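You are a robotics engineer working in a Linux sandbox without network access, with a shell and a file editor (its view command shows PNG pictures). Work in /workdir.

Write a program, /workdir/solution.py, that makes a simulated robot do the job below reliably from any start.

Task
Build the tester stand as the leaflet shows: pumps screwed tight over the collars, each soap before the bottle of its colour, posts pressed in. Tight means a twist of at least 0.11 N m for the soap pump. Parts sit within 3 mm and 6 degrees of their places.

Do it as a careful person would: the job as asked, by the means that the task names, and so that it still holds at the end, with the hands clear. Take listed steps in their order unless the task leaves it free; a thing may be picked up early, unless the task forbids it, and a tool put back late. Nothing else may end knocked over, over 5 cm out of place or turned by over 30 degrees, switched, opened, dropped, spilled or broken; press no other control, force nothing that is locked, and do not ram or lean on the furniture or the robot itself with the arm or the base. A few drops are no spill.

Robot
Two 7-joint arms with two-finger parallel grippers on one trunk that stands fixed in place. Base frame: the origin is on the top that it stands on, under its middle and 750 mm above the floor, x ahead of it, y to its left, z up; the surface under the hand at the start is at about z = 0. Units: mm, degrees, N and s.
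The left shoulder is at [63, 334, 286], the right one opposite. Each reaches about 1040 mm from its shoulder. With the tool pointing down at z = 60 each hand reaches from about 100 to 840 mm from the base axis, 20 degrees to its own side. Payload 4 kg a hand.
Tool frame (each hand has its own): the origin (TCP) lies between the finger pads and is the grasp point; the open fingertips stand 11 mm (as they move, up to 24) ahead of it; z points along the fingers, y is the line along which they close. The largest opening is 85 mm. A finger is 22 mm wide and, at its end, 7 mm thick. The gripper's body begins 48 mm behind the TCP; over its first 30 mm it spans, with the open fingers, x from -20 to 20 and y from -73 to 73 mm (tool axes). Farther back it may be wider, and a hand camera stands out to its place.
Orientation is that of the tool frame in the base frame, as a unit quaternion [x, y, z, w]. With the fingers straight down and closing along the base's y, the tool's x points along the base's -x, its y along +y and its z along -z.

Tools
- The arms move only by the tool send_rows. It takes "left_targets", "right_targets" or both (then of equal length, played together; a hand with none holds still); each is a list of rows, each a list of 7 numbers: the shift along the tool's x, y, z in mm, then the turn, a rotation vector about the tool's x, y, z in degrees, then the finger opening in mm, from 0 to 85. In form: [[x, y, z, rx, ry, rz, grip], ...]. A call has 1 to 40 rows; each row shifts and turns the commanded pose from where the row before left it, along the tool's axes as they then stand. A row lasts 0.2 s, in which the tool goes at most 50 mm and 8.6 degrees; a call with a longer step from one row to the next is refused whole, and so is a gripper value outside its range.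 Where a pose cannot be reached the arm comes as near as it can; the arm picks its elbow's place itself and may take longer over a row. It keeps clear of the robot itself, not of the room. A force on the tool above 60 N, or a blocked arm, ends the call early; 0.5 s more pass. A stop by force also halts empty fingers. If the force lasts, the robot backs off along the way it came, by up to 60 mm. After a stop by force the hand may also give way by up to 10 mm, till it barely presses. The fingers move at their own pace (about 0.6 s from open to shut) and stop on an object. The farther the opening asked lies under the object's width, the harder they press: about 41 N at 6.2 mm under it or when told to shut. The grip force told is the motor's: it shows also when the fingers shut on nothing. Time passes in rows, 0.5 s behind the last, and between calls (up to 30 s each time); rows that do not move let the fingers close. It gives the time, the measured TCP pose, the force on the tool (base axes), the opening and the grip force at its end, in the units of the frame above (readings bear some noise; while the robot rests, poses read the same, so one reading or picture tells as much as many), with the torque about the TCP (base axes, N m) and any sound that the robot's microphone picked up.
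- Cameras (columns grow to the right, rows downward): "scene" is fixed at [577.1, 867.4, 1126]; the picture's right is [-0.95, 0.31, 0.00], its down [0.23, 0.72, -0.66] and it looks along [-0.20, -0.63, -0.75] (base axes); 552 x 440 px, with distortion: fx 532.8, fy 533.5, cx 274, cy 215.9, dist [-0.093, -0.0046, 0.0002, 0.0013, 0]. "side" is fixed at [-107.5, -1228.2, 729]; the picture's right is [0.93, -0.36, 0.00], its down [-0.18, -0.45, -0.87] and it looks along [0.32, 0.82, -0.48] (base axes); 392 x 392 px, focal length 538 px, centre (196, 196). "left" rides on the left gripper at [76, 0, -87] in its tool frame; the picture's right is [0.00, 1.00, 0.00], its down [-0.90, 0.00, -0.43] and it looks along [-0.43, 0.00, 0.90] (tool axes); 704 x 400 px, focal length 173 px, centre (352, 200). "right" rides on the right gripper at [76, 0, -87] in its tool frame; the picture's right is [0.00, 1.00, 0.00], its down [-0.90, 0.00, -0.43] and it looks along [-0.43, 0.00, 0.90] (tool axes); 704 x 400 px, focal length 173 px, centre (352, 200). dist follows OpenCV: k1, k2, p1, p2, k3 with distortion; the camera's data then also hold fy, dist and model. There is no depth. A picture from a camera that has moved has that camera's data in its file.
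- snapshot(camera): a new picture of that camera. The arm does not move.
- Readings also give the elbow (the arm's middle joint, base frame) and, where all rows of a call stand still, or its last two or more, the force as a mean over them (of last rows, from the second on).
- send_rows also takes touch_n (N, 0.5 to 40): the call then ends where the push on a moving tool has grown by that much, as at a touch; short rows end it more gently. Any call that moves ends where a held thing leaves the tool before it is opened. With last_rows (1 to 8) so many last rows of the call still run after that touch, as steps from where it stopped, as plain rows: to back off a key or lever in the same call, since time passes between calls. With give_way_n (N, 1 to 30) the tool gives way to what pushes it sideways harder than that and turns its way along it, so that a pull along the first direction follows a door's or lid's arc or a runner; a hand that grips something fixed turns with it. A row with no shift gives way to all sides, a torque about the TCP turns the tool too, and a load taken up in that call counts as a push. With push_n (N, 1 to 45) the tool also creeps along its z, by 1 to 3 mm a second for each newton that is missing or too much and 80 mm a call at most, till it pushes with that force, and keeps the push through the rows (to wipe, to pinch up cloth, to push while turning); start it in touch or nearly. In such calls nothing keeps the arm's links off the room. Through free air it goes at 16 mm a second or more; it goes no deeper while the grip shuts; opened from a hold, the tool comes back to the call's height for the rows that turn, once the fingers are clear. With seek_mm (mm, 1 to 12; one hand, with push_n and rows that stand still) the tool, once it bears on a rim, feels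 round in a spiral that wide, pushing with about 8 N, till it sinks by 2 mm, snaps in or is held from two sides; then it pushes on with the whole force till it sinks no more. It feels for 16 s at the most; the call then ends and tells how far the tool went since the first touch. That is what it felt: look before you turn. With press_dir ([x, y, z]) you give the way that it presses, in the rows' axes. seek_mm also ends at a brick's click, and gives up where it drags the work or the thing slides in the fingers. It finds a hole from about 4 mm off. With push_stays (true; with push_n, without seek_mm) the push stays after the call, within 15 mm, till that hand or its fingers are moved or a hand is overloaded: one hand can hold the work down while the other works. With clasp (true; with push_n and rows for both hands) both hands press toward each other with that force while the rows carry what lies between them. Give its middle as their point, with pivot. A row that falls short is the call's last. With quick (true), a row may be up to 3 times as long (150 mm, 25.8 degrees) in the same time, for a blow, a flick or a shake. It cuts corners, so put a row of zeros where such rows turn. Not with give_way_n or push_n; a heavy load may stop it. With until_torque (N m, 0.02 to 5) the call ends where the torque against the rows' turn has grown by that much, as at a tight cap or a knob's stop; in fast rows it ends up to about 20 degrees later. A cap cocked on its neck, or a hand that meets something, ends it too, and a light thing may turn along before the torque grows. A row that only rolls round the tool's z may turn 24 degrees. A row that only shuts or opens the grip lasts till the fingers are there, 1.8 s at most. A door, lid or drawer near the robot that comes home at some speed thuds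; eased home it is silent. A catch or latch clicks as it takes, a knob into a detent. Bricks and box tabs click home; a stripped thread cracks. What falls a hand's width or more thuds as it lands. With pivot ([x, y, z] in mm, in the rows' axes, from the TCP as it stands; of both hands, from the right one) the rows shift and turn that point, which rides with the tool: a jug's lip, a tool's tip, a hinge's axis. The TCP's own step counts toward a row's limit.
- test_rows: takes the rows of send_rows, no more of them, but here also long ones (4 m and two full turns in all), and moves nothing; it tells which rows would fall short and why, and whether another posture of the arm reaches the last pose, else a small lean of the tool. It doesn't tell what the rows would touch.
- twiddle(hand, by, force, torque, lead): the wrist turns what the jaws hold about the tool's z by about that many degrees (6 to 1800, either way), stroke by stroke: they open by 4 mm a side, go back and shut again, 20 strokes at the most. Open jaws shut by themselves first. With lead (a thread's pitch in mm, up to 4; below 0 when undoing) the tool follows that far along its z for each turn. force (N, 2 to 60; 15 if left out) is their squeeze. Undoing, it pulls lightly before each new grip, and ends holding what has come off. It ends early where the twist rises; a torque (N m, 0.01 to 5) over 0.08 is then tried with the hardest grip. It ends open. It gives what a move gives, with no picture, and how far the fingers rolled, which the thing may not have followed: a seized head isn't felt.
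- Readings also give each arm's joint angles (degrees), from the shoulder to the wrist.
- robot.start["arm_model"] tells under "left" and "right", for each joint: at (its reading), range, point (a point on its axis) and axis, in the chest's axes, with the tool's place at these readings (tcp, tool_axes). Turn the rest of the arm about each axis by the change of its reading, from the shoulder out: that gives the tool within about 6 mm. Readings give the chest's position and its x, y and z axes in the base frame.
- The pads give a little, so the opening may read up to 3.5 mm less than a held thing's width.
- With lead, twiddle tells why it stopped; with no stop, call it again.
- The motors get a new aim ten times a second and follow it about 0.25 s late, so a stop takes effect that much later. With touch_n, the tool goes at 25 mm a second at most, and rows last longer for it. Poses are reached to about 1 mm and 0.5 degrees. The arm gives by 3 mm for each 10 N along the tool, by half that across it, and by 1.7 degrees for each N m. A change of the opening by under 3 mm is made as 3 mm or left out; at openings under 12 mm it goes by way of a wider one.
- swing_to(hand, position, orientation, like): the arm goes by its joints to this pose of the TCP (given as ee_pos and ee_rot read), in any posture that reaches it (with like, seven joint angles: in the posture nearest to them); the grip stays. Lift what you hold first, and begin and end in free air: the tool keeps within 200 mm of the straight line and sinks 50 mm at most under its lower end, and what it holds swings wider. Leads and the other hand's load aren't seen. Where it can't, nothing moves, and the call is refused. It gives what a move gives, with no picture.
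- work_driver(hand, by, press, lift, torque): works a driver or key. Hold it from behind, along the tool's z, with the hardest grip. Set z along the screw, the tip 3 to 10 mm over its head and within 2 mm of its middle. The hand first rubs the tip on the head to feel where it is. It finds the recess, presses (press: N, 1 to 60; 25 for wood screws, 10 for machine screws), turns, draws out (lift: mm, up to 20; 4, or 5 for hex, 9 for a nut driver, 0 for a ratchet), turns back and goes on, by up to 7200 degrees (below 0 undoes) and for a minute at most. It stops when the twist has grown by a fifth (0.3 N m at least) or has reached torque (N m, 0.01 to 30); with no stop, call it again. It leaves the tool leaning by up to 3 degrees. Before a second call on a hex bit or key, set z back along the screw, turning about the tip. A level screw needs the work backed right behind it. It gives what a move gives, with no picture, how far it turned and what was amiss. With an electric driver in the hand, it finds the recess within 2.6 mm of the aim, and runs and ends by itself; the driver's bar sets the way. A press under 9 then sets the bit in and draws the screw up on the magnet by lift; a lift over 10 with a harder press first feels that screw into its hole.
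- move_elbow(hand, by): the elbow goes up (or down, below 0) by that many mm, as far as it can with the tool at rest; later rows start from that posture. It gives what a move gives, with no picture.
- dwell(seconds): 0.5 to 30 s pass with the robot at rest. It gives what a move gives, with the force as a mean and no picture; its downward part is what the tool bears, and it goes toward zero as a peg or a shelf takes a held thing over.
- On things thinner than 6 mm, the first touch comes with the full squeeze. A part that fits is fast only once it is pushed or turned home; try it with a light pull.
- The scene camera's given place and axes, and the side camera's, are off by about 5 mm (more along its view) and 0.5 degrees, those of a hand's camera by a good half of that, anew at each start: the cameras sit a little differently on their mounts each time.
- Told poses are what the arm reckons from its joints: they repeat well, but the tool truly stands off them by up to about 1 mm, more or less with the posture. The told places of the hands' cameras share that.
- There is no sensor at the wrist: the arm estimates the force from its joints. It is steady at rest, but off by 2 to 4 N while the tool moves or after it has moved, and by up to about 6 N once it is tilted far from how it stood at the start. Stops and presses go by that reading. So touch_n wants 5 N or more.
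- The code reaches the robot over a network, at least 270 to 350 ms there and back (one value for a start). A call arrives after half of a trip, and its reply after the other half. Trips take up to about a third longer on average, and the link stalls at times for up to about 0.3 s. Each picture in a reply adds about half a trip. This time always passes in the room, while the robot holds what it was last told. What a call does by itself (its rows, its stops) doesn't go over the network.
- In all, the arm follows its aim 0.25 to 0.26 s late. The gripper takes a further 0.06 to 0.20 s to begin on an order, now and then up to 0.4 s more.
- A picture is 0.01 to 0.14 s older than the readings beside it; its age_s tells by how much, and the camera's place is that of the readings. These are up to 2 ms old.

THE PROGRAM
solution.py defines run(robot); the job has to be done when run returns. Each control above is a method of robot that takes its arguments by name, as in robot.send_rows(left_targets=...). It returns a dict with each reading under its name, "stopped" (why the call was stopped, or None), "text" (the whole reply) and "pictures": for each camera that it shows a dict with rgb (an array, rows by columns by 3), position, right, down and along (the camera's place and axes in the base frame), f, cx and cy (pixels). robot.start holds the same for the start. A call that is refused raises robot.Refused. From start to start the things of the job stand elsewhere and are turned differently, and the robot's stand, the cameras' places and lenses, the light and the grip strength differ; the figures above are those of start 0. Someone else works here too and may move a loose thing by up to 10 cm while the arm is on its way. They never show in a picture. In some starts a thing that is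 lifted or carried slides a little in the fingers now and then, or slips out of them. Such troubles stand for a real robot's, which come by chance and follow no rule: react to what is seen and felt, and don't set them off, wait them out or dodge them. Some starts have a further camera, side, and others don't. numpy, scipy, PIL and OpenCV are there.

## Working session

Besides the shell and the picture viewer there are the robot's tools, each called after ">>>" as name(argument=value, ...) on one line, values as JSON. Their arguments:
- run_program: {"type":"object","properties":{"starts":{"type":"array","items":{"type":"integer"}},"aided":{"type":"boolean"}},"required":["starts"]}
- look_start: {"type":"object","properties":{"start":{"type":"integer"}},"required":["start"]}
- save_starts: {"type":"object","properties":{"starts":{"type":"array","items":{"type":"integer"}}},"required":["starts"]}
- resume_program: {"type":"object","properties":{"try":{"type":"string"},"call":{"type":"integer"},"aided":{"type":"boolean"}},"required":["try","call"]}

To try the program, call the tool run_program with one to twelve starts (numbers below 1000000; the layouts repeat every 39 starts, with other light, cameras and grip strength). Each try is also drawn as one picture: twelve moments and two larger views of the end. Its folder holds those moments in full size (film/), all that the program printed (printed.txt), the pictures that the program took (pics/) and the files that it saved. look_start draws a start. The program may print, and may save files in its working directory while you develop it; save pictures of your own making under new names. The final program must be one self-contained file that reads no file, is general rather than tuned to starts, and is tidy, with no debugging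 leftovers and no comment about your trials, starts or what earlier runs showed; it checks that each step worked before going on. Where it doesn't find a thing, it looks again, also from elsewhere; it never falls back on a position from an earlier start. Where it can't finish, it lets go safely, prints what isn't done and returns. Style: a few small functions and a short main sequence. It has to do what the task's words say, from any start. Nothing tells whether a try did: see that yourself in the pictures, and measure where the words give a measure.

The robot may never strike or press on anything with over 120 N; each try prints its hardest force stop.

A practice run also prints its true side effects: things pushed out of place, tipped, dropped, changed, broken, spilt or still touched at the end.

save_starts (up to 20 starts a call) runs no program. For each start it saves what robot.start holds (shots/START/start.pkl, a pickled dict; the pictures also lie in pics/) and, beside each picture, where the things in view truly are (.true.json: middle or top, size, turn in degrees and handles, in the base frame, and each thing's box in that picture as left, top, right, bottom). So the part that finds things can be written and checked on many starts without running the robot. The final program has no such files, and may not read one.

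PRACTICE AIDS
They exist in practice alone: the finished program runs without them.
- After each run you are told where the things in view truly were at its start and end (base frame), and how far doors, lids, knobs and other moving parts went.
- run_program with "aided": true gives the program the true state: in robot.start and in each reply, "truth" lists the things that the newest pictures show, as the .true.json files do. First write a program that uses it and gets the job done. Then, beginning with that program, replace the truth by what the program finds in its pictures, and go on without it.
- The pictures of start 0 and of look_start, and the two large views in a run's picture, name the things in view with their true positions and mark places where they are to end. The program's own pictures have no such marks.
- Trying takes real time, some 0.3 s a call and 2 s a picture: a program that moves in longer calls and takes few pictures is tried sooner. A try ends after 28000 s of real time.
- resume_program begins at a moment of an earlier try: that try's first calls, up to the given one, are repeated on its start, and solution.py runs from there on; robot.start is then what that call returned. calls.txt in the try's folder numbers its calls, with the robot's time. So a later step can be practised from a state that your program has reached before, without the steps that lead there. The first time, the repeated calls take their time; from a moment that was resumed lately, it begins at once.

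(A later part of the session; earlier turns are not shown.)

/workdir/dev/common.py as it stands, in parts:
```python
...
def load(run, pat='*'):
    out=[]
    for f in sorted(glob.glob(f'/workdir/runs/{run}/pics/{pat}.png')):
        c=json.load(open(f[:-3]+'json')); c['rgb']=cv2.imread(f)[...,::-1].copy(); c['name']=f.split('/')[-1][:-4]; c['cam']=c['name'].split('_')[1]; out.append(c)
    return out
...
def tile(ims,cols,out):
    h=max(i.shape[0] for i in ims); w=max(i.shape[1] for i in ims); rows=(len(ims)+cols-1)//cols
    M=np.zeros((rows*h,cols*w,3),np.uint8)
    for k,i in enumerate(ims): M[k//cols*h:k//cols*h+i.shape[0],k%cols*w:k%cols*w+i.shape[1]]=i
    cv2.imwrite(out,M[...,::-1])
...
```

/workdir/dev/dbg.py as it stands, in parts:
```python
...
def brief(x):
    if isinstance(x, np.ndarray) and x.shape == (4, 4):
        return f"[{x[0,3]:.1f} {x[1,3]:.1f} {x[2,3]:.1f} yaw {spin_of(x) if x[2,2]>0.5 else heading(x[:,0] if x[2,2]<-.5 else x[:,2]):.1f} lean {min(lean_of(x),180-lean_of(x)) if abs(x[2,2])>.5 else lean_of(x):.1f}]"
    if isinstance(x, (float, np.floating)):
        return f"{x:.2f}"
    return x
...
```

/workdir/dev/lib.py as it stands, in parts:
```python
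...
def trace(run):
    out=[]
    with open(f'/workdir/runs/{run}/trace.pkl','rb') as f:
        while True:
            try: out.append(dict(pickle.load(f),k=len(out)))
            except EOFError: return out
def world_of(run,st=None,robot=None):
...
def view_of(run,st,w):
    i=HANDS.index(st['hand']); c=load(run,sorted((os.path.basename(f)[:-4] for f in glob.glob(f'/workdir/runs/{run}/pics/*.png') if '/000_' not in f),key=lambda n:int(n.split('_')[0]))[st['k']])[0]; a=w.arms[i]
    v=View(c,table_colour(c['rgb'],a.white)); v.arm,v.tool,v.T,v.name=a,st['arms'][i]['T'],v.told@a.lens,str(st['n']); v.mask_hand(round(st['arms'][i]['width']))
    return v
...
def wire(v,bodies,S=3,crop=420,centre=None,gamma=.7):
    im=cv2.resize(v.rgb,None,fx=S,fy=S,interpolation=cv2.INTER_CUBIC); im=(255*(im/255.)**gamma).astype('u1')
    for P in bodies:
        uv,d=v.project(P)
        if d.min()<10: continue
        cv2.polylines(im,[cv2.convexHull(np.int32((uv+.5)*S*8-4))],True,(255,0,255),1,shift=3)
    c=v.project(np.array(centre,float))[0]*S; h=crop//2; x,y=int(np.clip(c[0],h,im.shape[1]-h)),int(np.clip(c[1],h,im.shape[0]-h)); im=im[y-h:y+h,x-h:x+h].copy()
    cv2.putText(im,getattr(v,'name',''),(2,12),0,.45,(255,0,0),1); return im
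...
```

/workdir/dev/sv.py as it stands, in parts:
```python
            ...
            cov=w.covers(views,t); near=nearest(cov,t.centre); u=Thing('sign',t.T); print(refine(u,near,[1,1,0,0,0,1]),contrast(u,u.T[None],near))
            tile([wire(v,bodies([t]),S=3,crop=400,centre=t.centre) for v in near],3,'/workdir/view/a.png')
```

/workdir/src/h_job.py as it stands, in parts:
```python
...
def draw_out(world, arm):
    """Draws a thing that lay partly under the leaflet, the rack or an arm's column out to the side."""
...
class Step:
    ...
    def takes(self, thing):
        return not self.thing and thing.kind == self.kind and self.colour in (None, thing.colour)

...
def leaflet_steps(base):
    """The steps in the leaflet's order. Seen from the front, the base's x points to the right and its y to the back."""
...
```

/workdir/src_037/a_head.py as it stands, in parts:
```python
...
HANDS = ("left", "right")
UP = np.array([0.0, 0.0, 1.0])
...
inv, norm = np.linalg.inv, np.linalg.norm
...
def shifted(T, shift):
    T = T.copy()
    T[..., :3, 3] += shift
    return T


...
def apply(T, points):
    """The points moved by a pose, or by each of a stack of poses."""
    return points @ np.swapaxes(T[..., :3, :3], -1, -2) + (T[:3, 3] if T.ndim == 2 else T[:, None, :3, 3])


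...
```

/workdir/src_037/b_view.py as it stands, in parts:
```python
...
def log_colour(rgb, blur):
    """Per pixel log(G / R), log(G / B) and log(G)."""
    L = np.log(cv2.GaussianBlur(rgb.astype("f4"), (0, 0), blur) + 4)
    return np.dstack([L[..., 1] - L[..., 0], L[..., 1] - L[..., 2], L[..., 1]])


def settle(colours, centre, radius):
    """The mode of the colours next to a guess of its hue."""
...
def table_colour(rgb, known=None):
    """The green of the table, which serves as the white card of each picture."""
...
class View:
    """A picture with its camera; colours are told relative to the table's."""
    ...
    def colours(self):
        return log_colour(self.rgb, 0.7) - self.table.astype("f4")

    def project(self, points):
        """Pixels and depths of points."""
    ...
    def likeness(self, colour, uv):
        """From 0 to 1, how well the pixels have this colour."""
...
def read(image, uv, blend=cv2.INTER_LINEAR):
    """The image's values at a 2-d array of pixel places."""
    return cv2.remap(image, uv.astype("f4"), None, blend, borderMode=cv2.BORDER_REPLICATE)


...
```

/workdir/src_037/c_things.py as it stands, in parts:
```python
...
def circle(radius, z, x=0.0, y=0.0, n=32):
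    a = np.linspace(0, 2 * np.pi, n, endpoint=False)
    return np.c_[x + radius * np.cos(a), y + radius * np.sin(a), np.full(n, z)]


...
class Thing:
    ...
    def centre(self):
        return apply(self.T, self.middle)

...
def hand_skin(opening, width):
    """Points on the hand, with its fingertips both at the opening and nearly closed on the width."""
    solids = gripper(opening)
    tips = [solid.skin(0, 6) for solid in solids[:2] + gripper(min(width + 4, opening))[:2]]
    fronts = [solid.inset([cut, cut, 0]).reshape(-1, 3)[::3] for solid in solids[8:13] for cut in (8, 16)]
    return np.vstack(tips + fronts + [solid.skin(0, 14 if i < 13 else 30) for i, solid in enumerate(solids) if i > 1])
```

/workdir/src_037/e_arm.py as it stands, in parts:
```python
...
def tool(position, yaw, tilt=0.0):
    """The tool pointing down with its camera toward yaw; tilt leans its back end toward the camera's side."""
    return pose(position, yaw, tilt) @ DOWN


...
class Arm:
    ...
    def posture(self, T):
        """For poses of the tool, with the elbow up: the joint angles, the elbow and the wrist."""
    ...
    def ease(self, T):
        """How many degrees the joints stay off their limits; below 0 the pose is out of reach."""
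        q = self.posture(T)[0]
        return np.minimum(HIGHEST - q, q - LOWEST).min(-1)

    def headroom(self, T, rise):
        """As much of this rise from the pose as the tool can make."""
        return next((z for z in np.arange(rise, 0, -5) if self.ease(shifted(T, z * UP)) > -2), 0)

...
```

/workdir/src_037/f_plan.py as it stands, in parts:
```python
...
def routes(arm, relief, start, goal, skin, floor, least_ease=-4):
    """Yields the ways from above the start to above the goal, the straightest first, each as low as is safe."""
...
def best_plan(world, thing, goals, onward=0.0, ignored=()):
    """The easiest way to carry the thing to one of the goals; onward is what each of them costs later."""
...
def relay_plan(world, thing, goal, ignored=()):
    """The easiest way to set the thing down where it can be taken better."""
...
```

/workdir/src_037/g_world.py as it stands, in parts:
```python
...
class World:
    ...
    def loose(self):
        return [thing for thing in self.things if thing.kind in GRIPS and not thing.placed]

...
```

```bash
cd /workdir; ls runs/037_start117 runs/037_start117/film; head -c 600 runs/037_start117/calls.txt; cat > dev/end37.py <<'EOF'
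import numpy as np
# start: base x y yaw | bottles (y,p,t) x y yaw | collars | dishes | soaps (y,p,t) | holder | sign x y yaw | pump x y yaw
D={117:"328 -116 84|298 -220 176 305 -148 175 313 -77 175|312 -76 298 -220 306 -148|380 -229 387 -157 394 -84|379 -230 387 -156 394 -85|322 -3|250 -107 84|310 -149 81",
157:"350 0 -90|369 106 -90 369 34 91 369 -38 -88|369 34 369 106 370 -38|288 105 288 33 288 -37|287 105 288 34 288 -38|369 -113|429 0 -90|364 -38 -95",
197:"339 -375 172|441 -409 83 370 -399 83 299 -388 -98|370 -398 441 -410 300 -388|381 -317 311 -307 453 -329|453 -330 381 -318 310 -308|226 -377|328 -453 -9|371 -394 169",
239:"350 -100 -90|369 6 92 369 -66 -89 369 -138 1|369 6 369 -66 369 -137|286 -66 288 7 287 -138|288 7 289 -66 287 -138|369 -211|430 -99 -90|365 -137 -94",
282:"237 45 132|293 -47 -138 246 7 -47 198 61 -138|293 -48 246 7 198 62|259 115 306 61 354 7|353 6 307 60 259 114|148 117|177 -6 131|249 10 128",
323:"378 48 -89|395 154 -178 396 82 -88 397 10 92|396 83 397 10 396 154|314 153 315 82 315 8|314 154 315 80 316 9|399 -64|456 49 -89|391 154 -87",
363:"250 -31 76|206 -129 -103 224 -59 -103 242 11 77|224 -60 205 -130 242 10|320 -10 303 -79 285 -148|285 -147 301 -79 320 -9|260 82|173 -13 76|246 10 78",
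409:"408 -2 -89|426 105 -179 426 33 90 427 -39 -90|426 33 426 106 426 -39|343 104 345 32 345 -41|344 104 345 31 346 -40|428 -114|487 -1 91|422 -39 -95",
450:"410 -19 -94|435 86 -2 431 14 88 426 -58 -92|426 -58 436 85 431 13|353 90 349 20 344 -53|354 92 351 19 345 -54|422 -131|489 -23 -94|426 14 -96",
492:"347 -3 -87|361 104 94 365 32 -176 368 -40 -86|361 103 366 31 369 -40|280 99 283 27 287 -44|279 99 284 28 286 -44|372 -114|427 1 -87|357 103 -85",
532:"415 133 -88|431 239 93 433 168 -177 435 96 93|432 168 431 239 434 96|351 165 350 237 354 93|349 236 351 165 354 93|437 21|494 135 -88|430 96 -90",
572:"350 100 -90|369 206 -179 369 134 -178 369 62 91|370 62 369 134 369 206|288 206 288 62 287 133|289 208 289 134 289 61|369 -13|429 100 -90|364 62 -90"}
def check(D):
  w=lambda a,p:(a+p/2)%p-p/2
  for s,t in D.items():
    b,bo,co,di,so,ho,si,pu=[np.array(x.split(),float) for x in t.split('|')]
    a=np.radians(b[2]); R=np.array([[np.cos(a),-np.sin(a)],[np.sin(a),np.cos(a)]]); L=lambda p:(p-b[:2])@R
    row=lambda y:np.array([[-106,y],[-34,y],[38,y]]); srt=lambda P:P[np.argsort(P[:,0])]; n=lambda v:np.linalg.norm(v,axis=-1).max()
    bo=bo.reshape(3,3)
    print(s,'mm: bottle %.1f collar %.1f dish %.1f soap %.1f holder %.1f sign %.1f | deg: bottle %.0f sign %.0f nozzle %.0f'%(n(L(bo[:,:2])-row(19)),n(srt(L(co.reshape(3,2)))-row(19)),n(srt(L(di.reshape(3,2)))-row(-62.6)),n(L(so.reshape(3,2))-row(-62.6)),n(L(ho)-[112,19]),n(L(si[:2])-[0,79]),abs(w(bo[:,2]-b[2],90)).max(),w(si[2]-b[2],180),w(pu[2]-b[2],360)))
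if __name__=='__main__': check(D)
EOF
python3 dev/end37.py
```

```text
runs/037_start117:
calls.txt
film
film.png
pics
printed.txt
solution.py

runs/037_start117/film:
00_0s.png
01_43s.png
02_130s.png
03_202s.png
04_328s.png
05_464s.png
06_744s.png
07_1031s.png
08_1295s.png
09_1527s.png
10_1897s.png
11_2130s.png
1 2.2 s send_rows
2 8.9 s swing_to
3 15.4 s send_rows
4 16.8 s send_rows
5 25.5 s swing_to
6 27.4 s send_rows
7 31.5 s send_rows
8 37.6 s send_rows
9 38.0 s snapshot
10 43.0 s send_rows
11 43.4 s snapshot
12 46.5 s send_rows
13 46.9 s snapshot
14 49.8 s send_rows
15 50.3 s snapshot
16 54.8 s send_rows
17 55.2 s snapshot
18 60.6 s send_rows
19 60.9 s snapshot
20 64.1 s send_rows
21 64.5 s snapshot
22 72.7 s send_rows
23 77.1 s send_rows
24 77.5 s snapshot
25 82.2 s send_rows
26 82.6 s snapshot
27 86.4 s send_rows
28 86.8 s snapshot
29 110.4 s send_rows
30 110.8 s snapshot
31 115.9 s send_rows
3117 mm: bottle 0.8 collar 1.1 dish 1.3 soap 2.0 holder 1.2 sign 0.9 | deg: bottle 2 sign 0 nozzle -3
157 mm: bottle 0.0 collar 1.0 dish 1.2 soap 1.1 holder 1.0 sign 0.0 | deg: bottle 2 sign 0 nozzle -5
197 mm: bottle 0.6 collar 1.5 dish 1.3 soap 2.3 holder 1.3 sign 0.2 | deg: bottle 1 sign -1 nozzle -3
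239 mm: bottle 0.0 collar 1.0 dish 1.4 soap 1.6 holder 1.0 sign 1.4 | deg: bottle 2 sign 0 nozzle -4
282 mm: bottle 1.0 collar 1.7 dish 1.2 soap 2.6 holder 1.5 sign 2.3 | deg: bottle 1 sign -1 nozzle -4
323 mm: bottle 0.7 collar 0.9 dish 1.4 soap 1.2 holder 0.4 sign 1.1 | deg: bottle 1 sign 0 nozzle 2
363 mm: bottle 1.4 collar 1.3 dish 1.0 soap 2.0 holder 1.4 sign 1.2 | deg: bottle 1 sign 0 nozzle 2
409 mm: bottle 1.1 collar 1.9 dish 1.2 soap 1.2 holder 1.0 sign 0.4 | deg: bottle 1 sign 0 nozzle -6
450 mm: bottle 1.5 collar 0.7 dish 2.2 soap 1.5 holder 1.4 sign 1.5 | deg: bottle 2 sign 0 nozzle -2
492 mm: bottle 0.8 collar 2.0 dish 1.2 soap 1.3 holder 0.2 sign 1.1 | deg: bottle 1 sign 0 nozzle 2
532 mm: bottle 0.9 collar 1.4 dish 1.3 soap 0.8 holder 1.2 sign 0.8 | deg: bottle 1 sign 0 nozzle -2
572 mm: bottle 0.0 collar 1.0 dish 1.1 soap 2.6 holder 1.0 sign 0.0 | deg: bottle 2 sign 0 nozzle 0
```

```bash
cd /workdir && python3 - <<'EOF'
import cv2,glob,numpy as np,json,os
ims=[]
for s in (117,157,197,239,282,323,363,409,450,492,532,572):
    # the last hand pictures before the end show the finished stand from close by
    P=sorted(glob.glob(f'runs/037_start{s}/pics/*.png'),key=lambda f:int(os.path.basename(f).split('_')[0]))
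    im=cv2.imread(P[-1]); im=cv2.resize(im[0:300,127:577],None,fx=.9,fy=.9,interpolation=cv2.INTER_AREA)
    cv2.putText(im,str(s),(4,16),0,.6,(0,0,255),2); ims.append(im)
cv2.imwrite('view/a.png',np.vstack([np.hstack(ims[i:i+4]) for i in (0,4,8)]))
print(cv2.imread(sorted(glob.glob('runs/037_start117/film/*.png'))[-1]).shape)
EOF
```

```text
(400, 640, 3)
```

View /workdir/view/a.png

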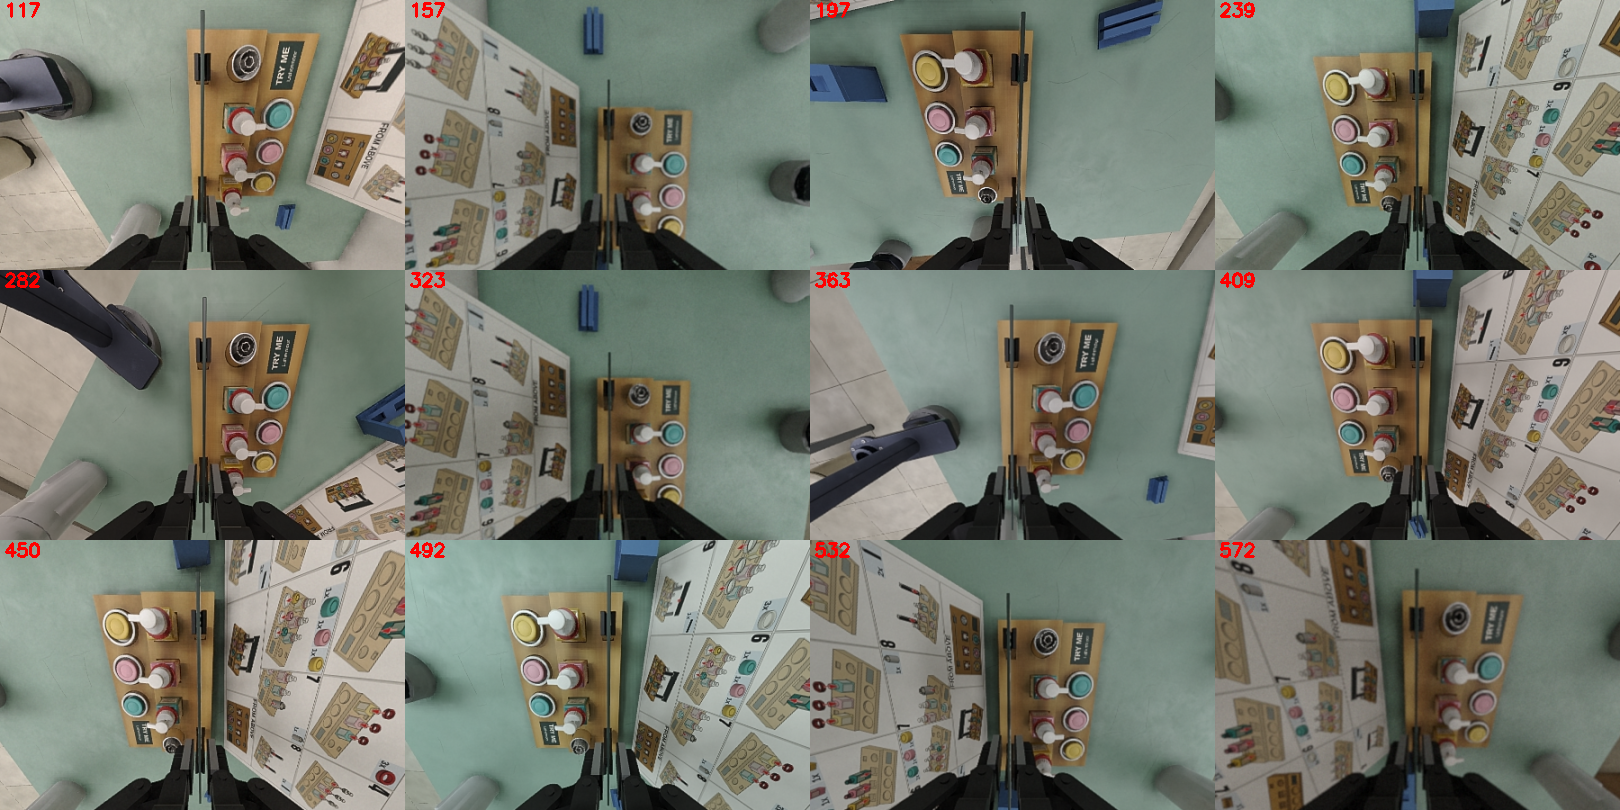

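```bash
cd /workdir && awk '{print $4,$5,$6,$7,$8}' runs/037_start239/calls.txt | sort | uniq -c; ls runs/037_start117/pics | sed -n 9,14p; cat runs/037_start117/pics/$(ls runs/037_start117/pics | sed -n 9p) | tr -d ' \n' | cut -c1-500; echo; python3 - <<'EOF'
import glob,json,os,numpy as np
def pics(s):
    out=[]
    for f in sorted(glob.glob(f'/workdir/runs/037_start{s}/pics/*.json'),key=lambda f:int(os.path.basename(f).split('_')[0])):
        if '/000_' in f: continue
        d=json.load(open(f)); R=np.array([d['right'],d['down'],d['along']]).T
        Rc=np.array([[0,1,0],[-.9,0,-.43],[-.43,0,.9]]).T; Rt=R@np.linalg.inv(Rc); p=np.array(d['position'])-Rt@[76,0,-87]
        out.append((os.path.basename(f)[:-5],p.round().astype(int).tolist()))
    return out
for s in (117,157,282,323):
    print(s,' '.join(f"{n.replace('_left','l').replace('_right','r')}{p}".replace(' ','') for n,p in pics(s)[31:52]))
EOF
```

```text
      3 move_elbow    
    409 send_rows    
    148 snapshot    
      2 swing_to    
     15 twiddle    
014_right.json
014_right.png
017_right.json
017_right.png
019_right.json
019_right.png
{"position":[221.2,-491.0,424.9],"right":[-0.9083,0.4183,0.0019],"down":[0.3779,0.8186,0.4326],"along":[0.1794,0.3937,-0.9016],"f":173.0,"cx":352.0,"cy":200.0,"age_s":0.039}

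117 122r[149,83,152] 124r[152,82,108] 132r[151,82,153] 134r[95,110,93] 141r[301,-219,157] 143r[301,-218,136] 149r[301,-219,162] 151r[62,194,154] 153r[62,192,108] 160r[308,-147,158] 162r[309,-147,136] 168r[308,-147,162] 170r[257,333,154] 172r[257,333,109] 179r[314,-78,159] 181r[314,-76,136] 187r[314,-76,163] 190l[500,311,160] 193l[549,261,151] 195l[450,356,113] 197l[500,308,113]
157 127r[198,154,153] 129r[204,155,108] 137r[202,155,153] 140r[187,83,78] 147r[369,106,156] 150r[370,105,136] 155r[370,105,160] 157r[284,305,154] 160r[286,305,109] 166r[371,35,159] 168r[371,35,137] 174r[370,35,163] 176r[298,369,153] 178r[300,369,103] 182l[300,371,82] 189l[369,-39,157] 191l[371,-39,137] 196l[369,-40,160] 198l[284,344,169] 201l[287,328,109] 204l[344,204,139]
282 131l[350,281,154] 133l[352,280,109] 142l[353,282,153] 144l[328,201,99] 151l[296,-48,158] 153l[294,-50,135] 159l[295,-48,162] 161l[307,363,154] 163l[311,361,108] 170l[247,6,158] 172l[248,6,135] 178l[247,5,162] 183r[243,307,152] 186r[243,307,106] 193r[198,60,157] 195r[196,60,134] 200r[197,60,162] 202r[254,368,159] 207l[231,535,102] 211l[159,426,103] 213l[195,477,107]
323 123r[385,284,153] 125r[388,283,107] 132r[397,154,158] 134r[398,154,136] 140r[397,155,160] 143l[381,430,152] 146l[381,430,107] 154l[381,428,152] 156l[283,373,87] 158l[302,512,90] 160l[292,443,75] 162l[316,376,73] 164l[268,508,73] 167l[293,442,74] 173l[398,83,159] 175l[397,84,136] 181l[398,83,161] 186r[108,200,153] 189r[106,201,110] 196r[399,12,158] 198r[400,11,136]
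```

```bash
cd /workdir && cat > dev/pp.py <<'EOF'
# pp.py RUN a b : tool poses of the pictures between two calls
import glob,json,os,sys,numpy as np
run,a,b=sys.argv[1],int(sys.argv[2]),int(sys.argv[3]); out=[]
for f in sorted(glob.glob(f'/workdir/runs/{run.replace("s","_start")}/pics/*.json'),key=lambda f:int(os.path.basename(f).split('_')[0])):
    n=int(os.path.basename(f).split('_')[0])
    if not a<=n<=b or n==0: continue
    d=json.load(open(f)); R=np.array([d['right'],d['down'],d['along']]).T
    Rc=np.array([[0,1,0],[-.9,0,-.43],[-.43,0,.9]]).T; Rt=R@np.linalg.inv(Rc); p=np.array(d['position'])-Rt@[76,0,-87]
    out.append(f"{n}{os.path.basename(f).split('_')[1][0]}{p.round().astype(int).tolist()}y{np.degrees(np.arctan2(Rt[1,0],Rt[0,0])):.0f}t{np.degrees(np.arccos(min(1,-Rt[2,2]/np.linalg.norm(Rt[:,2])))):.0f}".replace(' ',''))
print(' '.join(out))
EOF
python3 dev/pp.py 037s239 295 420; grep -n -E "move_elbow|twiddle" runs/037_start239/calls.txt | cut -d: -f2 | awk '{printf "%s:%s ",$1,substr($4,1,4)}'; echo; echo; python3 dev/pp.py 037s323 400 520; echo; python3 dev/pp.py 037s532 250 345
```

```text
317r[308,-115,183]y41t0 319r[552,175,139]y122t5 321r[493,137,180]y123t5 324r[552,176,135]y123t5 342r[558,141,172]y120t24 345l[617,183,89]y122t21 347l[498,110,168]y122t21 349l[558,145,155]y121t21 355l[59,-133,69]y-1t9 363r[46,-134,180]y-180t45 366r[40,-191,80]y170t30 368r[52,-122,104]y169t30 376r[378,-147,227]y135t55 378r[380,-148,204]y134t55 384r[385,-215,182]y101t0 395r[381,-211,182]y102t0 418r[305,-90,182]y-37t0 420r[291,-501,160]y-38t10
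42:move 200:twid 204:twid 208:twid 212:twid 216:twid 253:twid 257:twid 261:twid 265:twid 269:twid 316:move 333:move 348:twid 352:twid 356:twid 360:twid 364:twid 

402l[344,59,182]y-44t0 413l[339,64,182]y-43t0 424l[339,64,182]y-44t0 448l[338,65,182]y-44t0 451r[421,-279,158]y-39t5 456r[346,-383,232]y-11t0 458r[465,-287,233]y6t1 460r[346,-290,232]y8t0 462r[353,-191,232]y26t0 465l[274,-209,238]y-68t0 468r[423,-282,162]y-75t8 470r[355,-313,102]y-71t9 472r[489,-266,104]y-71t9 474r[421,-290,104]y-71t9 481r[313,154,101]y31t5 483r[316,154,57]y31t5 488r[315,153,96]y31t5 490r[309,-262,161]y12t16 493l[296,-194,73]y-2t2 495l[298,-264,74]y-2t1 501l[317,82,84]y-134t5 503l[315,82,58]y-134t5 511l[313,82,103]y-132t4 513l[194,-295,158]y-37t10 515l[266,-273,90]y-66t6 517l[203,-301,88]y-66t6

254r[385,175,182]y57t0 259l[259,-155,154]y-180t45 261l[257,-96,99]y-180t44 264l[258,-237,76]y-179t44 266l[258,-166,76]y-179t44 272l[425,157,229]y-133t45 274l[424,158,205]y-134t45 279l[424,158,226]y-134t50 281l[424,158,204]y-133t50 285l[426,159,229]y-133t40 287l[426,160,206]y-133t40 292l[249,-129,65]y-133t45 300l[245,-130,158]y-135t35 302l[206,-99,93]y-128t34 304l[314,-187,79]y-129t34 306l[260,-144,78]y-128t35 312l[430,153,227]y-104t55 314l[430,153,204]y-104t55 320l[365,194,183]y-24t0 331l[359,198,182]y-24t0 341l[360,197,182]y-24t0
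```

```bash
cd /workdir && python3 - <<'EOF'
exec(open('/workdir/dev/lib.py').read())
import json
def V(run,name):
    c=load(run,name)[0]; h=name.split('_')[1]; w=table_colour(load(run,'000_'+h)[0]['rgb']); v=View(c,table_colour(c['rgb'],w)); v.name=name; print(name,'white0',w.round(2).tolist(),'table',v.table.round(2).tolist()); return v
ims=[]
np.set_printoptions(precision=2)
for name,c in (('451_right',[419,-279,9]),('468_right',[419,-279,9]),('490_right',[304,-263,9]),('493_left',[304,-263,9])):
    v=V('037_start323',name); c=np.array(c,float)
    ims.append(wire(v,[],S=3.5,crop=300,centre=c,gamma=1))
    uv=v.project(c+[0,0,5])[0].astype(int); col=v.colours()+np.float32([.14,.05,0]); P=col[uv[1]-8:uv[1]+8,uv[0]-8:uv[0]+8].reshape(-1,3); print('  a,b,l',P.mean(0),P.std(0))
    v.likeness('white',np.zeros((1,1,2))); m=v.maps['white']; rgb=v.rgb; v.rgb=np.dstack([m]*3); ims.append(wire(v,[],S=3.5,crop=300,centre=c,gamma=1))
tile(ims[0::2]+ims[1::2],4,'/workdir/view/a.png')
EOF
```

```text
451_right white0 [0.15000000596046448, 0.10999999940395355, 4.840000152587891] table [0.17000000178813934, 0.12999999523162842, 4.800000190734863]
  a,b,l [-0.06 -0.06  0.34] [0.   0.   0.07]
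468_right white0 [0.15000000596046448, 0.10999999940395355, 4.840000152587891] table [0.18000000715255737, 0.12999999523162842, 4.78000020980835]
  a,b,l [-0.06 -0.06  0.34] [0.   0.01 0.09]
490_right white0 [0.15000000596046448, 0.10999999940395355, 4.840000152587891] table [0.10999999940395355, 0.07999999821186066, 4.980000019073486]
  a,b,l [0.   0.   0.07] [0.   0.01 0.08]
493_left white0 [0.1899999976158142, 0.11999999731779099, 4.760000228881836] table [0.2199999988079071, 0.1599999964237213, 4.71999979019165]
  a,b,l [-0.07 -0.06  0.21] [0.   0.01 0.07]
```

View /workdir/view/a.png

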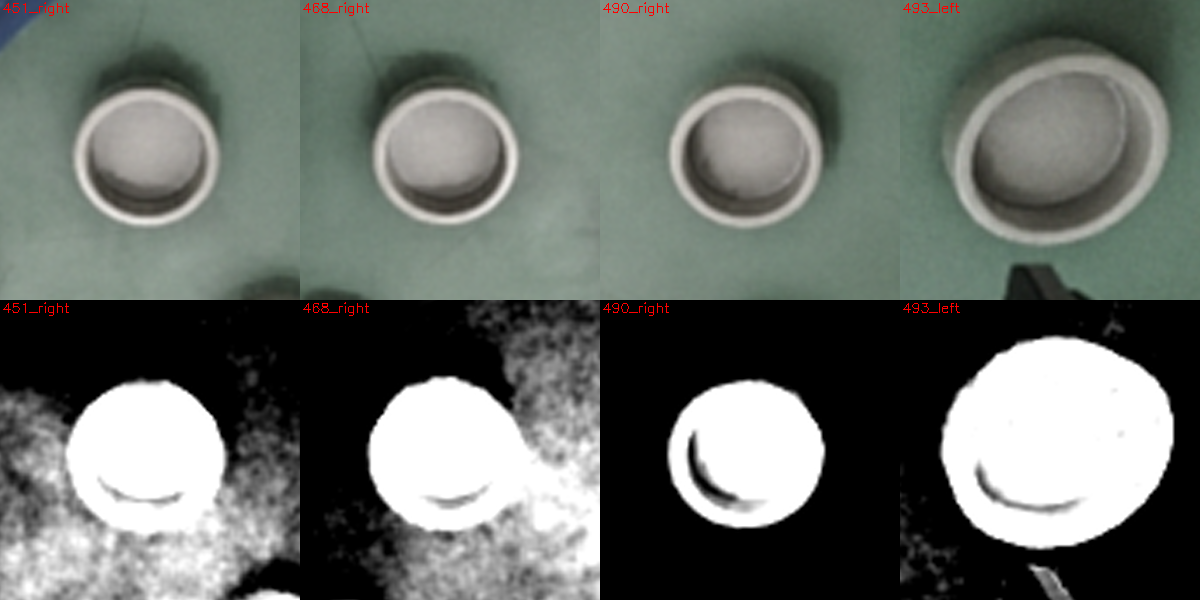

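```bash
cd /workdir && cat > dev/neutral.py <<'EOF'
exec(open('/workdir/dev/lib.py').read())
import re
rows=[]
for run in sorted(r for r in os.listdir('/workdir/runs') if r[:3] in('031','032','035','036')):
    if not os.path.exists(f'/workdir/runs/{run}/world.pkl'): continue
    w=world_of(run); tr=trace(run); dishes=[t for t in w.things if t.kind=='dish' and t.T is not None]
    for h in HANDS:
        rgb=load(run,'000_'+h)[0]['rgb']; C=log_colour(rgb,1.2)[::3,::3].reshape(-1,3); C=C[C[:,2]>3.9]; grey=settle(C,np.array([-0.02,0.04,5.0]),0.07)
        white,modes,greys=[],[],[]
        for st in [s for s in tr[:18] if s['hand']==h]:
            v=view_of(run,st,w); L=log_colour(v.rgb,.7); modes.append(v.table)
            C=log_colour(v.rgb,1.2)[::3,::3].reshape(-1,3); C=C[C[:,2]>3.9]; greys.append(settle(C,grey,0.04))
            for d in dishes:
                uv,dep=v.project(apply(d.T,circle(10,10,n=12)))
                if dep.min()>50 and dep.max()<450 and (uv>10).all() and (uv<[690,390]).all() and not v.blind[int(uv[0,1]),int(uv[0,0])]:
                    white.append(np.median(read(L,uv[None])[0],0))
        if len(white)>1:
            wt=np.median(white,0); modes=np.array(modes)
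            rows.append(np.r_[wt[:2],grey[:2]-wt[:2],np.median(greys,0)[:2]-wt[:2],modes[:,0].min()-wt[0],np.median(modes[:,0])-wt[0],modes[:,0].max()-wt[0],np.median(modes[:,1])-wt[1]])
rows=np.array(rows); np.set_printoptions(precision=3)
print(len(rows),'white a b | start grey - white | survey grey - white | table a min med max, b med')
for q in (0,5,25,50,75,95,100): print(q,np.percentile(rows,q,axis=0))
EOF
time python3 dev/neutral.py; for k in dish pump; do grep -hE "^#[0-9]+ .* find $k [0-9.]+ .*moved [0-9]" runs/03[1256]_*/log.txt | awk -v k=$k '{print $6}' | sort -n | awk -v k=$k '{a[NR]=$1} END {print k,NR,a[1],a[int(NR*.01)],a[int(NR*.03)],a[int(NR*.1)],a[int(NR*.5)]}'; done; grep -h "not where it was" runs/03[1256]_*/printed.txt | sed 's/.*: //' | sort | uniq -c
```

```text
85 white a b | start grey - white | survey grey - white | table a min med max, b med
0 [-0.167 -0.039 -0.011 -0.007 -0.018 -0.001  0.11   0.126  0.13   0.031]
5 [-0.064 -0.011 -0.009  0.005 -0.012  0.008  0.116  0.132  0.137  0.046]
25 [-0.037  0.009 -0.006  0.008 -0.008  0.011  0.125  0.138  0.146  0.05 ]
50 [-0.019  0.026 -0.003  0.01  -0.006  0.013  0.132  0.143  0.154  0.053]
75 [ 0.002  0.044  0.001  0.014 -0.004  0.017  0.139  0.147  0.16   0.056]
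95 [ 0.026  0.078  0.004  0.022 -0.002  0.025  0.146  0.16   0.188  0.066]
100 [0.048 0.094 0.157 0.068 0.148 0.076 0.301 0.31  0.324 0.11 ]
dish 287 0.48 0.49 0.54 0.59 0.67
pump 507 0.02 0.17 0.26 0.40 0.57
      4 the base is not where it was
      8 the pump is not where it was
real	0m57.411s
user	0m54.537s
sys	0m2.282s
```

```bash
cd /workdir && sed -i 's/^            rows.append(\(.*\))$/            rows.append(\1); abs(rows[-1][2])>.02 and print(run,h,rows[-1].round(3).tolist(),np.array(white).round(2).tolist())/' dev/neutral.py && python3 dev/neutral.py | head -4; python3 - <<'EOF'
exec(open('/workdir/dev/lib.py').read())
np.set_printoptions(precision=3)
G=[]
for f in sorted(glob.glob('/workdir/runs/03[1-7]_*/pics/000_*.png')+glob.glob('/workdir/shots/*/pics/*.png')):
    rgb=cv2.imread(f)[...,::-1]; C=log_colour(rgb,1.2)[::3,::3].reshape(-1,3); C=C[C[:,2]>3.9]; grey=settle(C,np.array([-0.02,0.04,5.0]),0.07); t=table_colour(rgb)
    ng=(norm(C[:,:2]-grey[:2],axis=1)<.03).mean(); nt=(norm(C[:,:2]-t[:2],axis=1)<.04).mean()
    G.append((f,np.r_[grey[:2],t[:2]-grey[:2],ng,nt]))
for cam in ('left','right','scene','side'):
    A=np.array([g for f,g in G if cam in os.path.basename(f)]); print(cam,len(A)); 
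    for q in (0,2,50,98,100): print('  ',q,np.percentile(A,q,axis=0))
print([ (f[9:],g.round(2).tolist()) for f,g in G if not .11<g[2]<.21 or g[5]<.005][:12])
EOF
```

```text
032_start35 left [-0.16699999570846558, -0.039000000804662704, 0.15700000524520874, 0.06800000369548798, 0.14800000190734863, 0.07599999755620956, 0.3009999990463257, 0.3100000023841858, 0.3240000009536743, 0.10999999940395355] [[-0.009999999776482582, 0.009999999776482582, 5.170000076293945], [-0.3199999928474426, -0.09000000357627869, 4.460000038146973]]
85 white a b | start grey - white | survey grey - white | table a min med max, b med
0 [-0.167 -0.039 -0.011 -0.007 -0.018 -0.001  0.11   0.126  0.13   0.031]
5 [-0.064 -0.011 -0.009  0.005 -0.012  0.008  0.116  0.132  0.137  0.046]
left 99
   0 [-0.073 -0.     0.137  0.04   0.207  0.098]
   2 [-0.073  0.002  0.137  0.041  0.267  0.23 ]
   50 [-0.019  0.039  0.15   0.047  0.347  0.322]
   98 [0.022 0.098 0.18  0.068 0.449 0.407]
   100 [0.024 0.098 0.188 0.071 0.474 0.465]
right 99
   0 [-0.074 -0.036  0.135  0.03   0.316  0.171]
   2 [-0.068 -0.013  0.135  0.035  0.316  0.175]
   50 [-0.025  0.036  0.151  0.044  0.384  0.259]
   98 [0.045 0.1   0.178 0.057 0.506 0.328]
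   100 [0.117 0.106 0.179 0.061 0.536 0.34 ]
scene 99
   0 [-0.086 -0.01   0.138  0.033  0.239  0.   ]
   2 [-0.071 -0.002  0.139  0.033  0.24   0.111]
   50 [-0.014  0.046  0.16   0.045  0.432  0.224]
   98 [0.039 0.104 0.201 0.082 0.507 0.28 ]
   100 [0.065 0.111 0.216 0.082 0.52  0.306]
side 99
   0 [-0.074 -0.021  0.134  0.028  0.247  0.11 ]
   2 [-0.071 -0.005  0.14   0.039  0.292  0.113]
   50 [-0.019  0.046  0.16   0.05   0.417  0.222]
   98 [0.02  0.092 0.195 0.079 0.501 0.351]
   100 [0.025 0.094 0.211 0.09  0.515 0.362]
[('runs/035_start22/pics/000_scene.png', [0.03, 0.1, 0.16, 0.04, 0.24, 0.0]), ('runs/037_start323/pics/000_scene.png', [0.06, 0.02, 0.22, 0.07, 0.51, 0.12]), ('runs/037_start323/pics/000_side.png', [-0.04, 0.07, 0.21, 0.09, 0.43, 0.16]), ('shots/22/pics/000_scene.png', [0.03, 0.1, 0.16, 0.04, 0.24, 0.0])]
```

```bash
cd /workdir && sed -n 268,325p runs/037_start239/calls.txt | awk '{printf "%s:%.0f:%s ",$1,$2-p,substr($4,1,4); p=$2}'; echo; python3 dev/pp.py 037s239 280 330; grep -n "fell short\|falls short\|fall short\|short" runs/036_*/log.txt runs/035_*/log.txt runs/032_*/log.txt | grep -v "#" | cut -c1-330 | head -12; grep -c "did not get to its goal" runs/03[1256]_*/printed.txt | grep -v :0
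```

```text
268:885:send 269:12:twid 270:2:send 271:5:send 272:0:snap 273:8:send 274:0:snap 275:4:send 276:0:snap 277:3:send 278:0:snap 279:4:send 280:6:send 281:1:send 282:3:send 283:3:send 284:2:send 285:2:send 286:2:send 287:1:send 288:2:send 289:2:send 290:2:send 291:8:send 292:1:send 293:3:send 294:7:send 295:0:snap 296:11:send 297:7:send 298:0:snap 299:3:send 300:0:snap 301:3:send 302:0:snap 303:3:send 304:7:send 305:1:send 306:3:send 307:7:send 308:0:snap 309:4:send 310:2:send 311:2:send 312:16:send 313:9:send 314:2:send 315:0:snap 316:4:move 317:3:send 318:0:snap 319:2:send 320:0:snap 321:4:send 322:4:send 323:1:send 324:3:send 325:9:send 
282r[312,-118,182]y40t0 293r[307,-115,182]y41t0 317r[308,-115,183]y41t0 319r[552,175,139]y122t5 321r[493,137,180]y123t5 324r[552,176,135]y123t5
runs/036_start68/log.txt:297:  179 t520 r send_  [219.6 392.2 135.7 yaw 81.9 lean 10.1] w7.9 F[ 0.7 -0.4  0.5] q3 -30 q7 -4 right hand out of reach, approached as far as the arm can: row 2 (row 2: the arm would meet the other arm; short by 14.0 mm and 0.0 degrees)
runs/035_start22/log.txt:508:  324 t1207 l send_  [132.7 -263.3 242.8 yaw -179.6 lean 48.9] w85.1 F[-0.7  1.3  0.4] q3 -13 q7 113 left hand out of reach, approached as far as the arm can: row 4 (row 4: the arm would meet the other arm; short by 12.0 mm and 0.0 degrees)
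runs/035_start4/log.txt:511:  312 t1263 l send_  [628.9 170.4 153.2 yaw -168.8 lean 26.2] w85.2 F[ 0.3 -0.7  0.2] q3 -14 q7 153 left hand out of reach, approached as far as the arm can: row 2 (row 2: joint 6 at its end (1 is at the shoulder); short by 19.0 mm and 0.0 degrees)
runs/035_start4/log.txt:512:  313 t1269 l send_  [626.9 170.1 160.6 yaw -168.8 lean 26.1] w85.2 F[ 1.1 -2.2 -1.4] q3 -14 q7 153 left hand out of reach, approached as far as the arm can: row 1 (row 1: joint 6 at its end (1 is at the shoulder); short by 10.0 mm and 0.0 degrees)
runs/035_start4/log.txt:513:  314 t1272 l send_  [626.5 169.9 170.3 yaw -169.0 lean 25.8] w85.2 F[ 0.7 -1.3 -0.6] q3 -14 q7 153 left hand out of reach, approached as far as the arm can: row 1 (row 1: joint 6 at its end (1 is at the shoulder); short by 9.0 mm and 0.0 degrees)
runs/035_start4/log.txt:540:  329 t1353 l send_  [629.5 170.5 145.9 yaw -168.9 lean 26.3] w85.2 F[ 0.9 -1.4 -0.6] q3 -18 q7 153 left hand out of reach, approached as far as the arm can: row 1 (row 1: joint 6 at its end (1 is at the shoulder); short by 25.0 mm and 0.0 degrees)
runs/035_start4/log.txt:541:  330 t1355 l send_  [627.1 170.9 161.4 yaw -169.2 lean 25.8] w85.2 F[ 0.5 -1.9  0.5] q3 -12 q7 154 left hand out of reach, approached as far as the arm can: row 1 (row 1: joint 6 at its end (1 is at the shoulder); short by 10.0 mm and 0.0 degrees)
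runs/032_start1/log.txt:478:  286 t988 l send_  [273.5 461.4 97.8 yaw 168.4 lean 11.9] w48.3 F[-0.3 -0.2  0.2] q3 10 q7 -84 left hand out of reach, approached as far as the arm can: row 7 (row 7: joint 4 at its end (1 is at the shoulder); short by 8.0 mm and 0.0 degrees)
runs/032_start38/log.txt:435:  257 t812 r send_  [98.4 228.7 211.1 yaw 176.9 lean 43.9] w85.1 F[-1.   0.5 -0.8] q3 -19 q7 114 right hand out of reach, approached as far as the arm can: row 4 (row 4: the arm would meet the other arm; short by 14.0 mm and 0.0 degrees)
```

```bash
cd /workdir && cat > dev/t50.py <<'EOF'
exec(open('/workdir/dev/lib.py').read())
run='032_start5'; w=world_of(run); steps=leaflet_steps(w.base)
for s in steps[:8]:
    c=[t for t in w.loose() if s.takes(t) and not (t.kind=='pump' and t.centre[0]>540)]
    t=c[0]; t.T=s.goal(); t.placed=True; s.thing=t
pump=[t for t in w.loose() if t.kind=='pump'][0]; print(brief(pump.T)); arm=w.arms[1]; w.active=arm; arm.T=tool([308,-115,183],41); w.arms[0].T=w.arms[0].rest
goal=steps[8].goal(); p=best_plan(w,pump,[goal]); r=relay_plan(w,pump,goal)
for q in p,r: print(q.cost,q.arm and q.arm.hand,brief(q.pick),brief(q.put),q.width)
plan=r if r.cost<p.cost else p
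T=tool([552,176,21],122,5) if plan.arm is not arm else plan.pick
arm.T=T; arm.held=pump; arm.hold=inv(T)@pump.T; arm.width=plan.width
def follow(path,**k): arm.T=path[-1]; pump.T=arm.T@arm.hold
arm.follow=follow; draw_out(w,arm); follow([shifted(arm.T,45*UP)]); print('lifted',brief(arm.T),arm.posture(arm.T)[0],'headroom',arm.headroom(arm.T,200))
G=plan.put if plan.arm is arm else tool([300,0,30],60,5)
relief, load = w.relief(arm, [arm.held]), [apply(arm.hold, arm.held.skin)]
for le in (-4,0,5):
  for path in routes(arm,relief,arm.T,G,np.vstack([hand_skin(round(arm.width),round(arm.width)),*load]),G[2,3]+40,le):
    P=np.array(path); print(le,len(P),'z',P[:8,2,3],'ease',arm.ease(P)[:8],'q4',arm.posture(P)[0][:4,3],'q7',arm.posture(P)[0][:4,6])
EOF
python3 dev/t50.py
```

```text
[583.3 125.2 18.4 yaw -57.6 lean 78.0]
inf None None None None
10.001472874529373 left [561.4 159.6 30.2 yaw 122.4 lean 19.0] [297.0 190.0 34.5 yaw -0.0 lean 7.0] 4.6
  . draw out 40 0.23 [-6.2 34.4  4. ]
lifted [545.8 210.4 70.0 yaw 122.0 lean 5.0] [50.1 82.9  0.   0.   4.8 98.7 72.6] headroom 0
-4 11 z [233.5 233.5 233.5 213.5 194.  194.  194.  183.9] ease [-18.  -18.  -18.   15.4  30.7  35.9  40.1  45.2] q4 [ 0.   0.   0.  33.4] q7 [73.7 73.7 65.8 56.4]
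-4 20 z [233.5 233.5 233.5 215.8 195.8 193.8 193.7 188.2] ease [-18.  -18.  -18.   17.9  33.6  39.8  44.7  49.7] q4 [ 0.   0.   0.  35.9] q7 [73.7 73.7 73.5 71.9]
-4 29 z [233.7 233.7 233.7 218.7 198.7 193.9 193.9 188.7] ease [-18.  -18.  -18.   18.8  33.7  40.3  45.2  50.1] q4 [ 0.   0.   0.  36.8] q7 [73.7 73.7 73.6 71.9]
0 11 z [233.5 233.5 233.5 213.5 194.  194.  194.  183.9] ease [-18.  -18.  -18.   15.4  30.7  35.9  40.1  45.2] q4 [ 0.   0.   0.  33.4] q7 [73.7 73.7 65.8 56.4]
0 20 z [233.5 233.5 233.5 215.8 195.8 193.8 193.7 188.2] ease [-18.  -18.  -18.   17.9  33.6  39.8  44.7  49.7] q4 [ 0.   0.   0.  35.9] q7 [73.7 73.7 73.5 71.9]
5 11 z [233.5 233.5 233.5 213.5 194.  194.  194.  183.9] ease [-18.  -18.  -18.   15.4  30.7  35.9  40.1  45.2] q4 [ 0.   0.   0.  33.4] q7 [73.7 73.7 65.8 56.4]
5 20 z [233.5 233.5 233.5 215.8 195.8 193.8 193.7 188.2] ease [-18.  -18.  -18.   17.9  33.6  39.8  44.7  49.7] q4 [ 0.   0.   0.  35.9] q7 [73.7 73.7 73.5 71.9]
```

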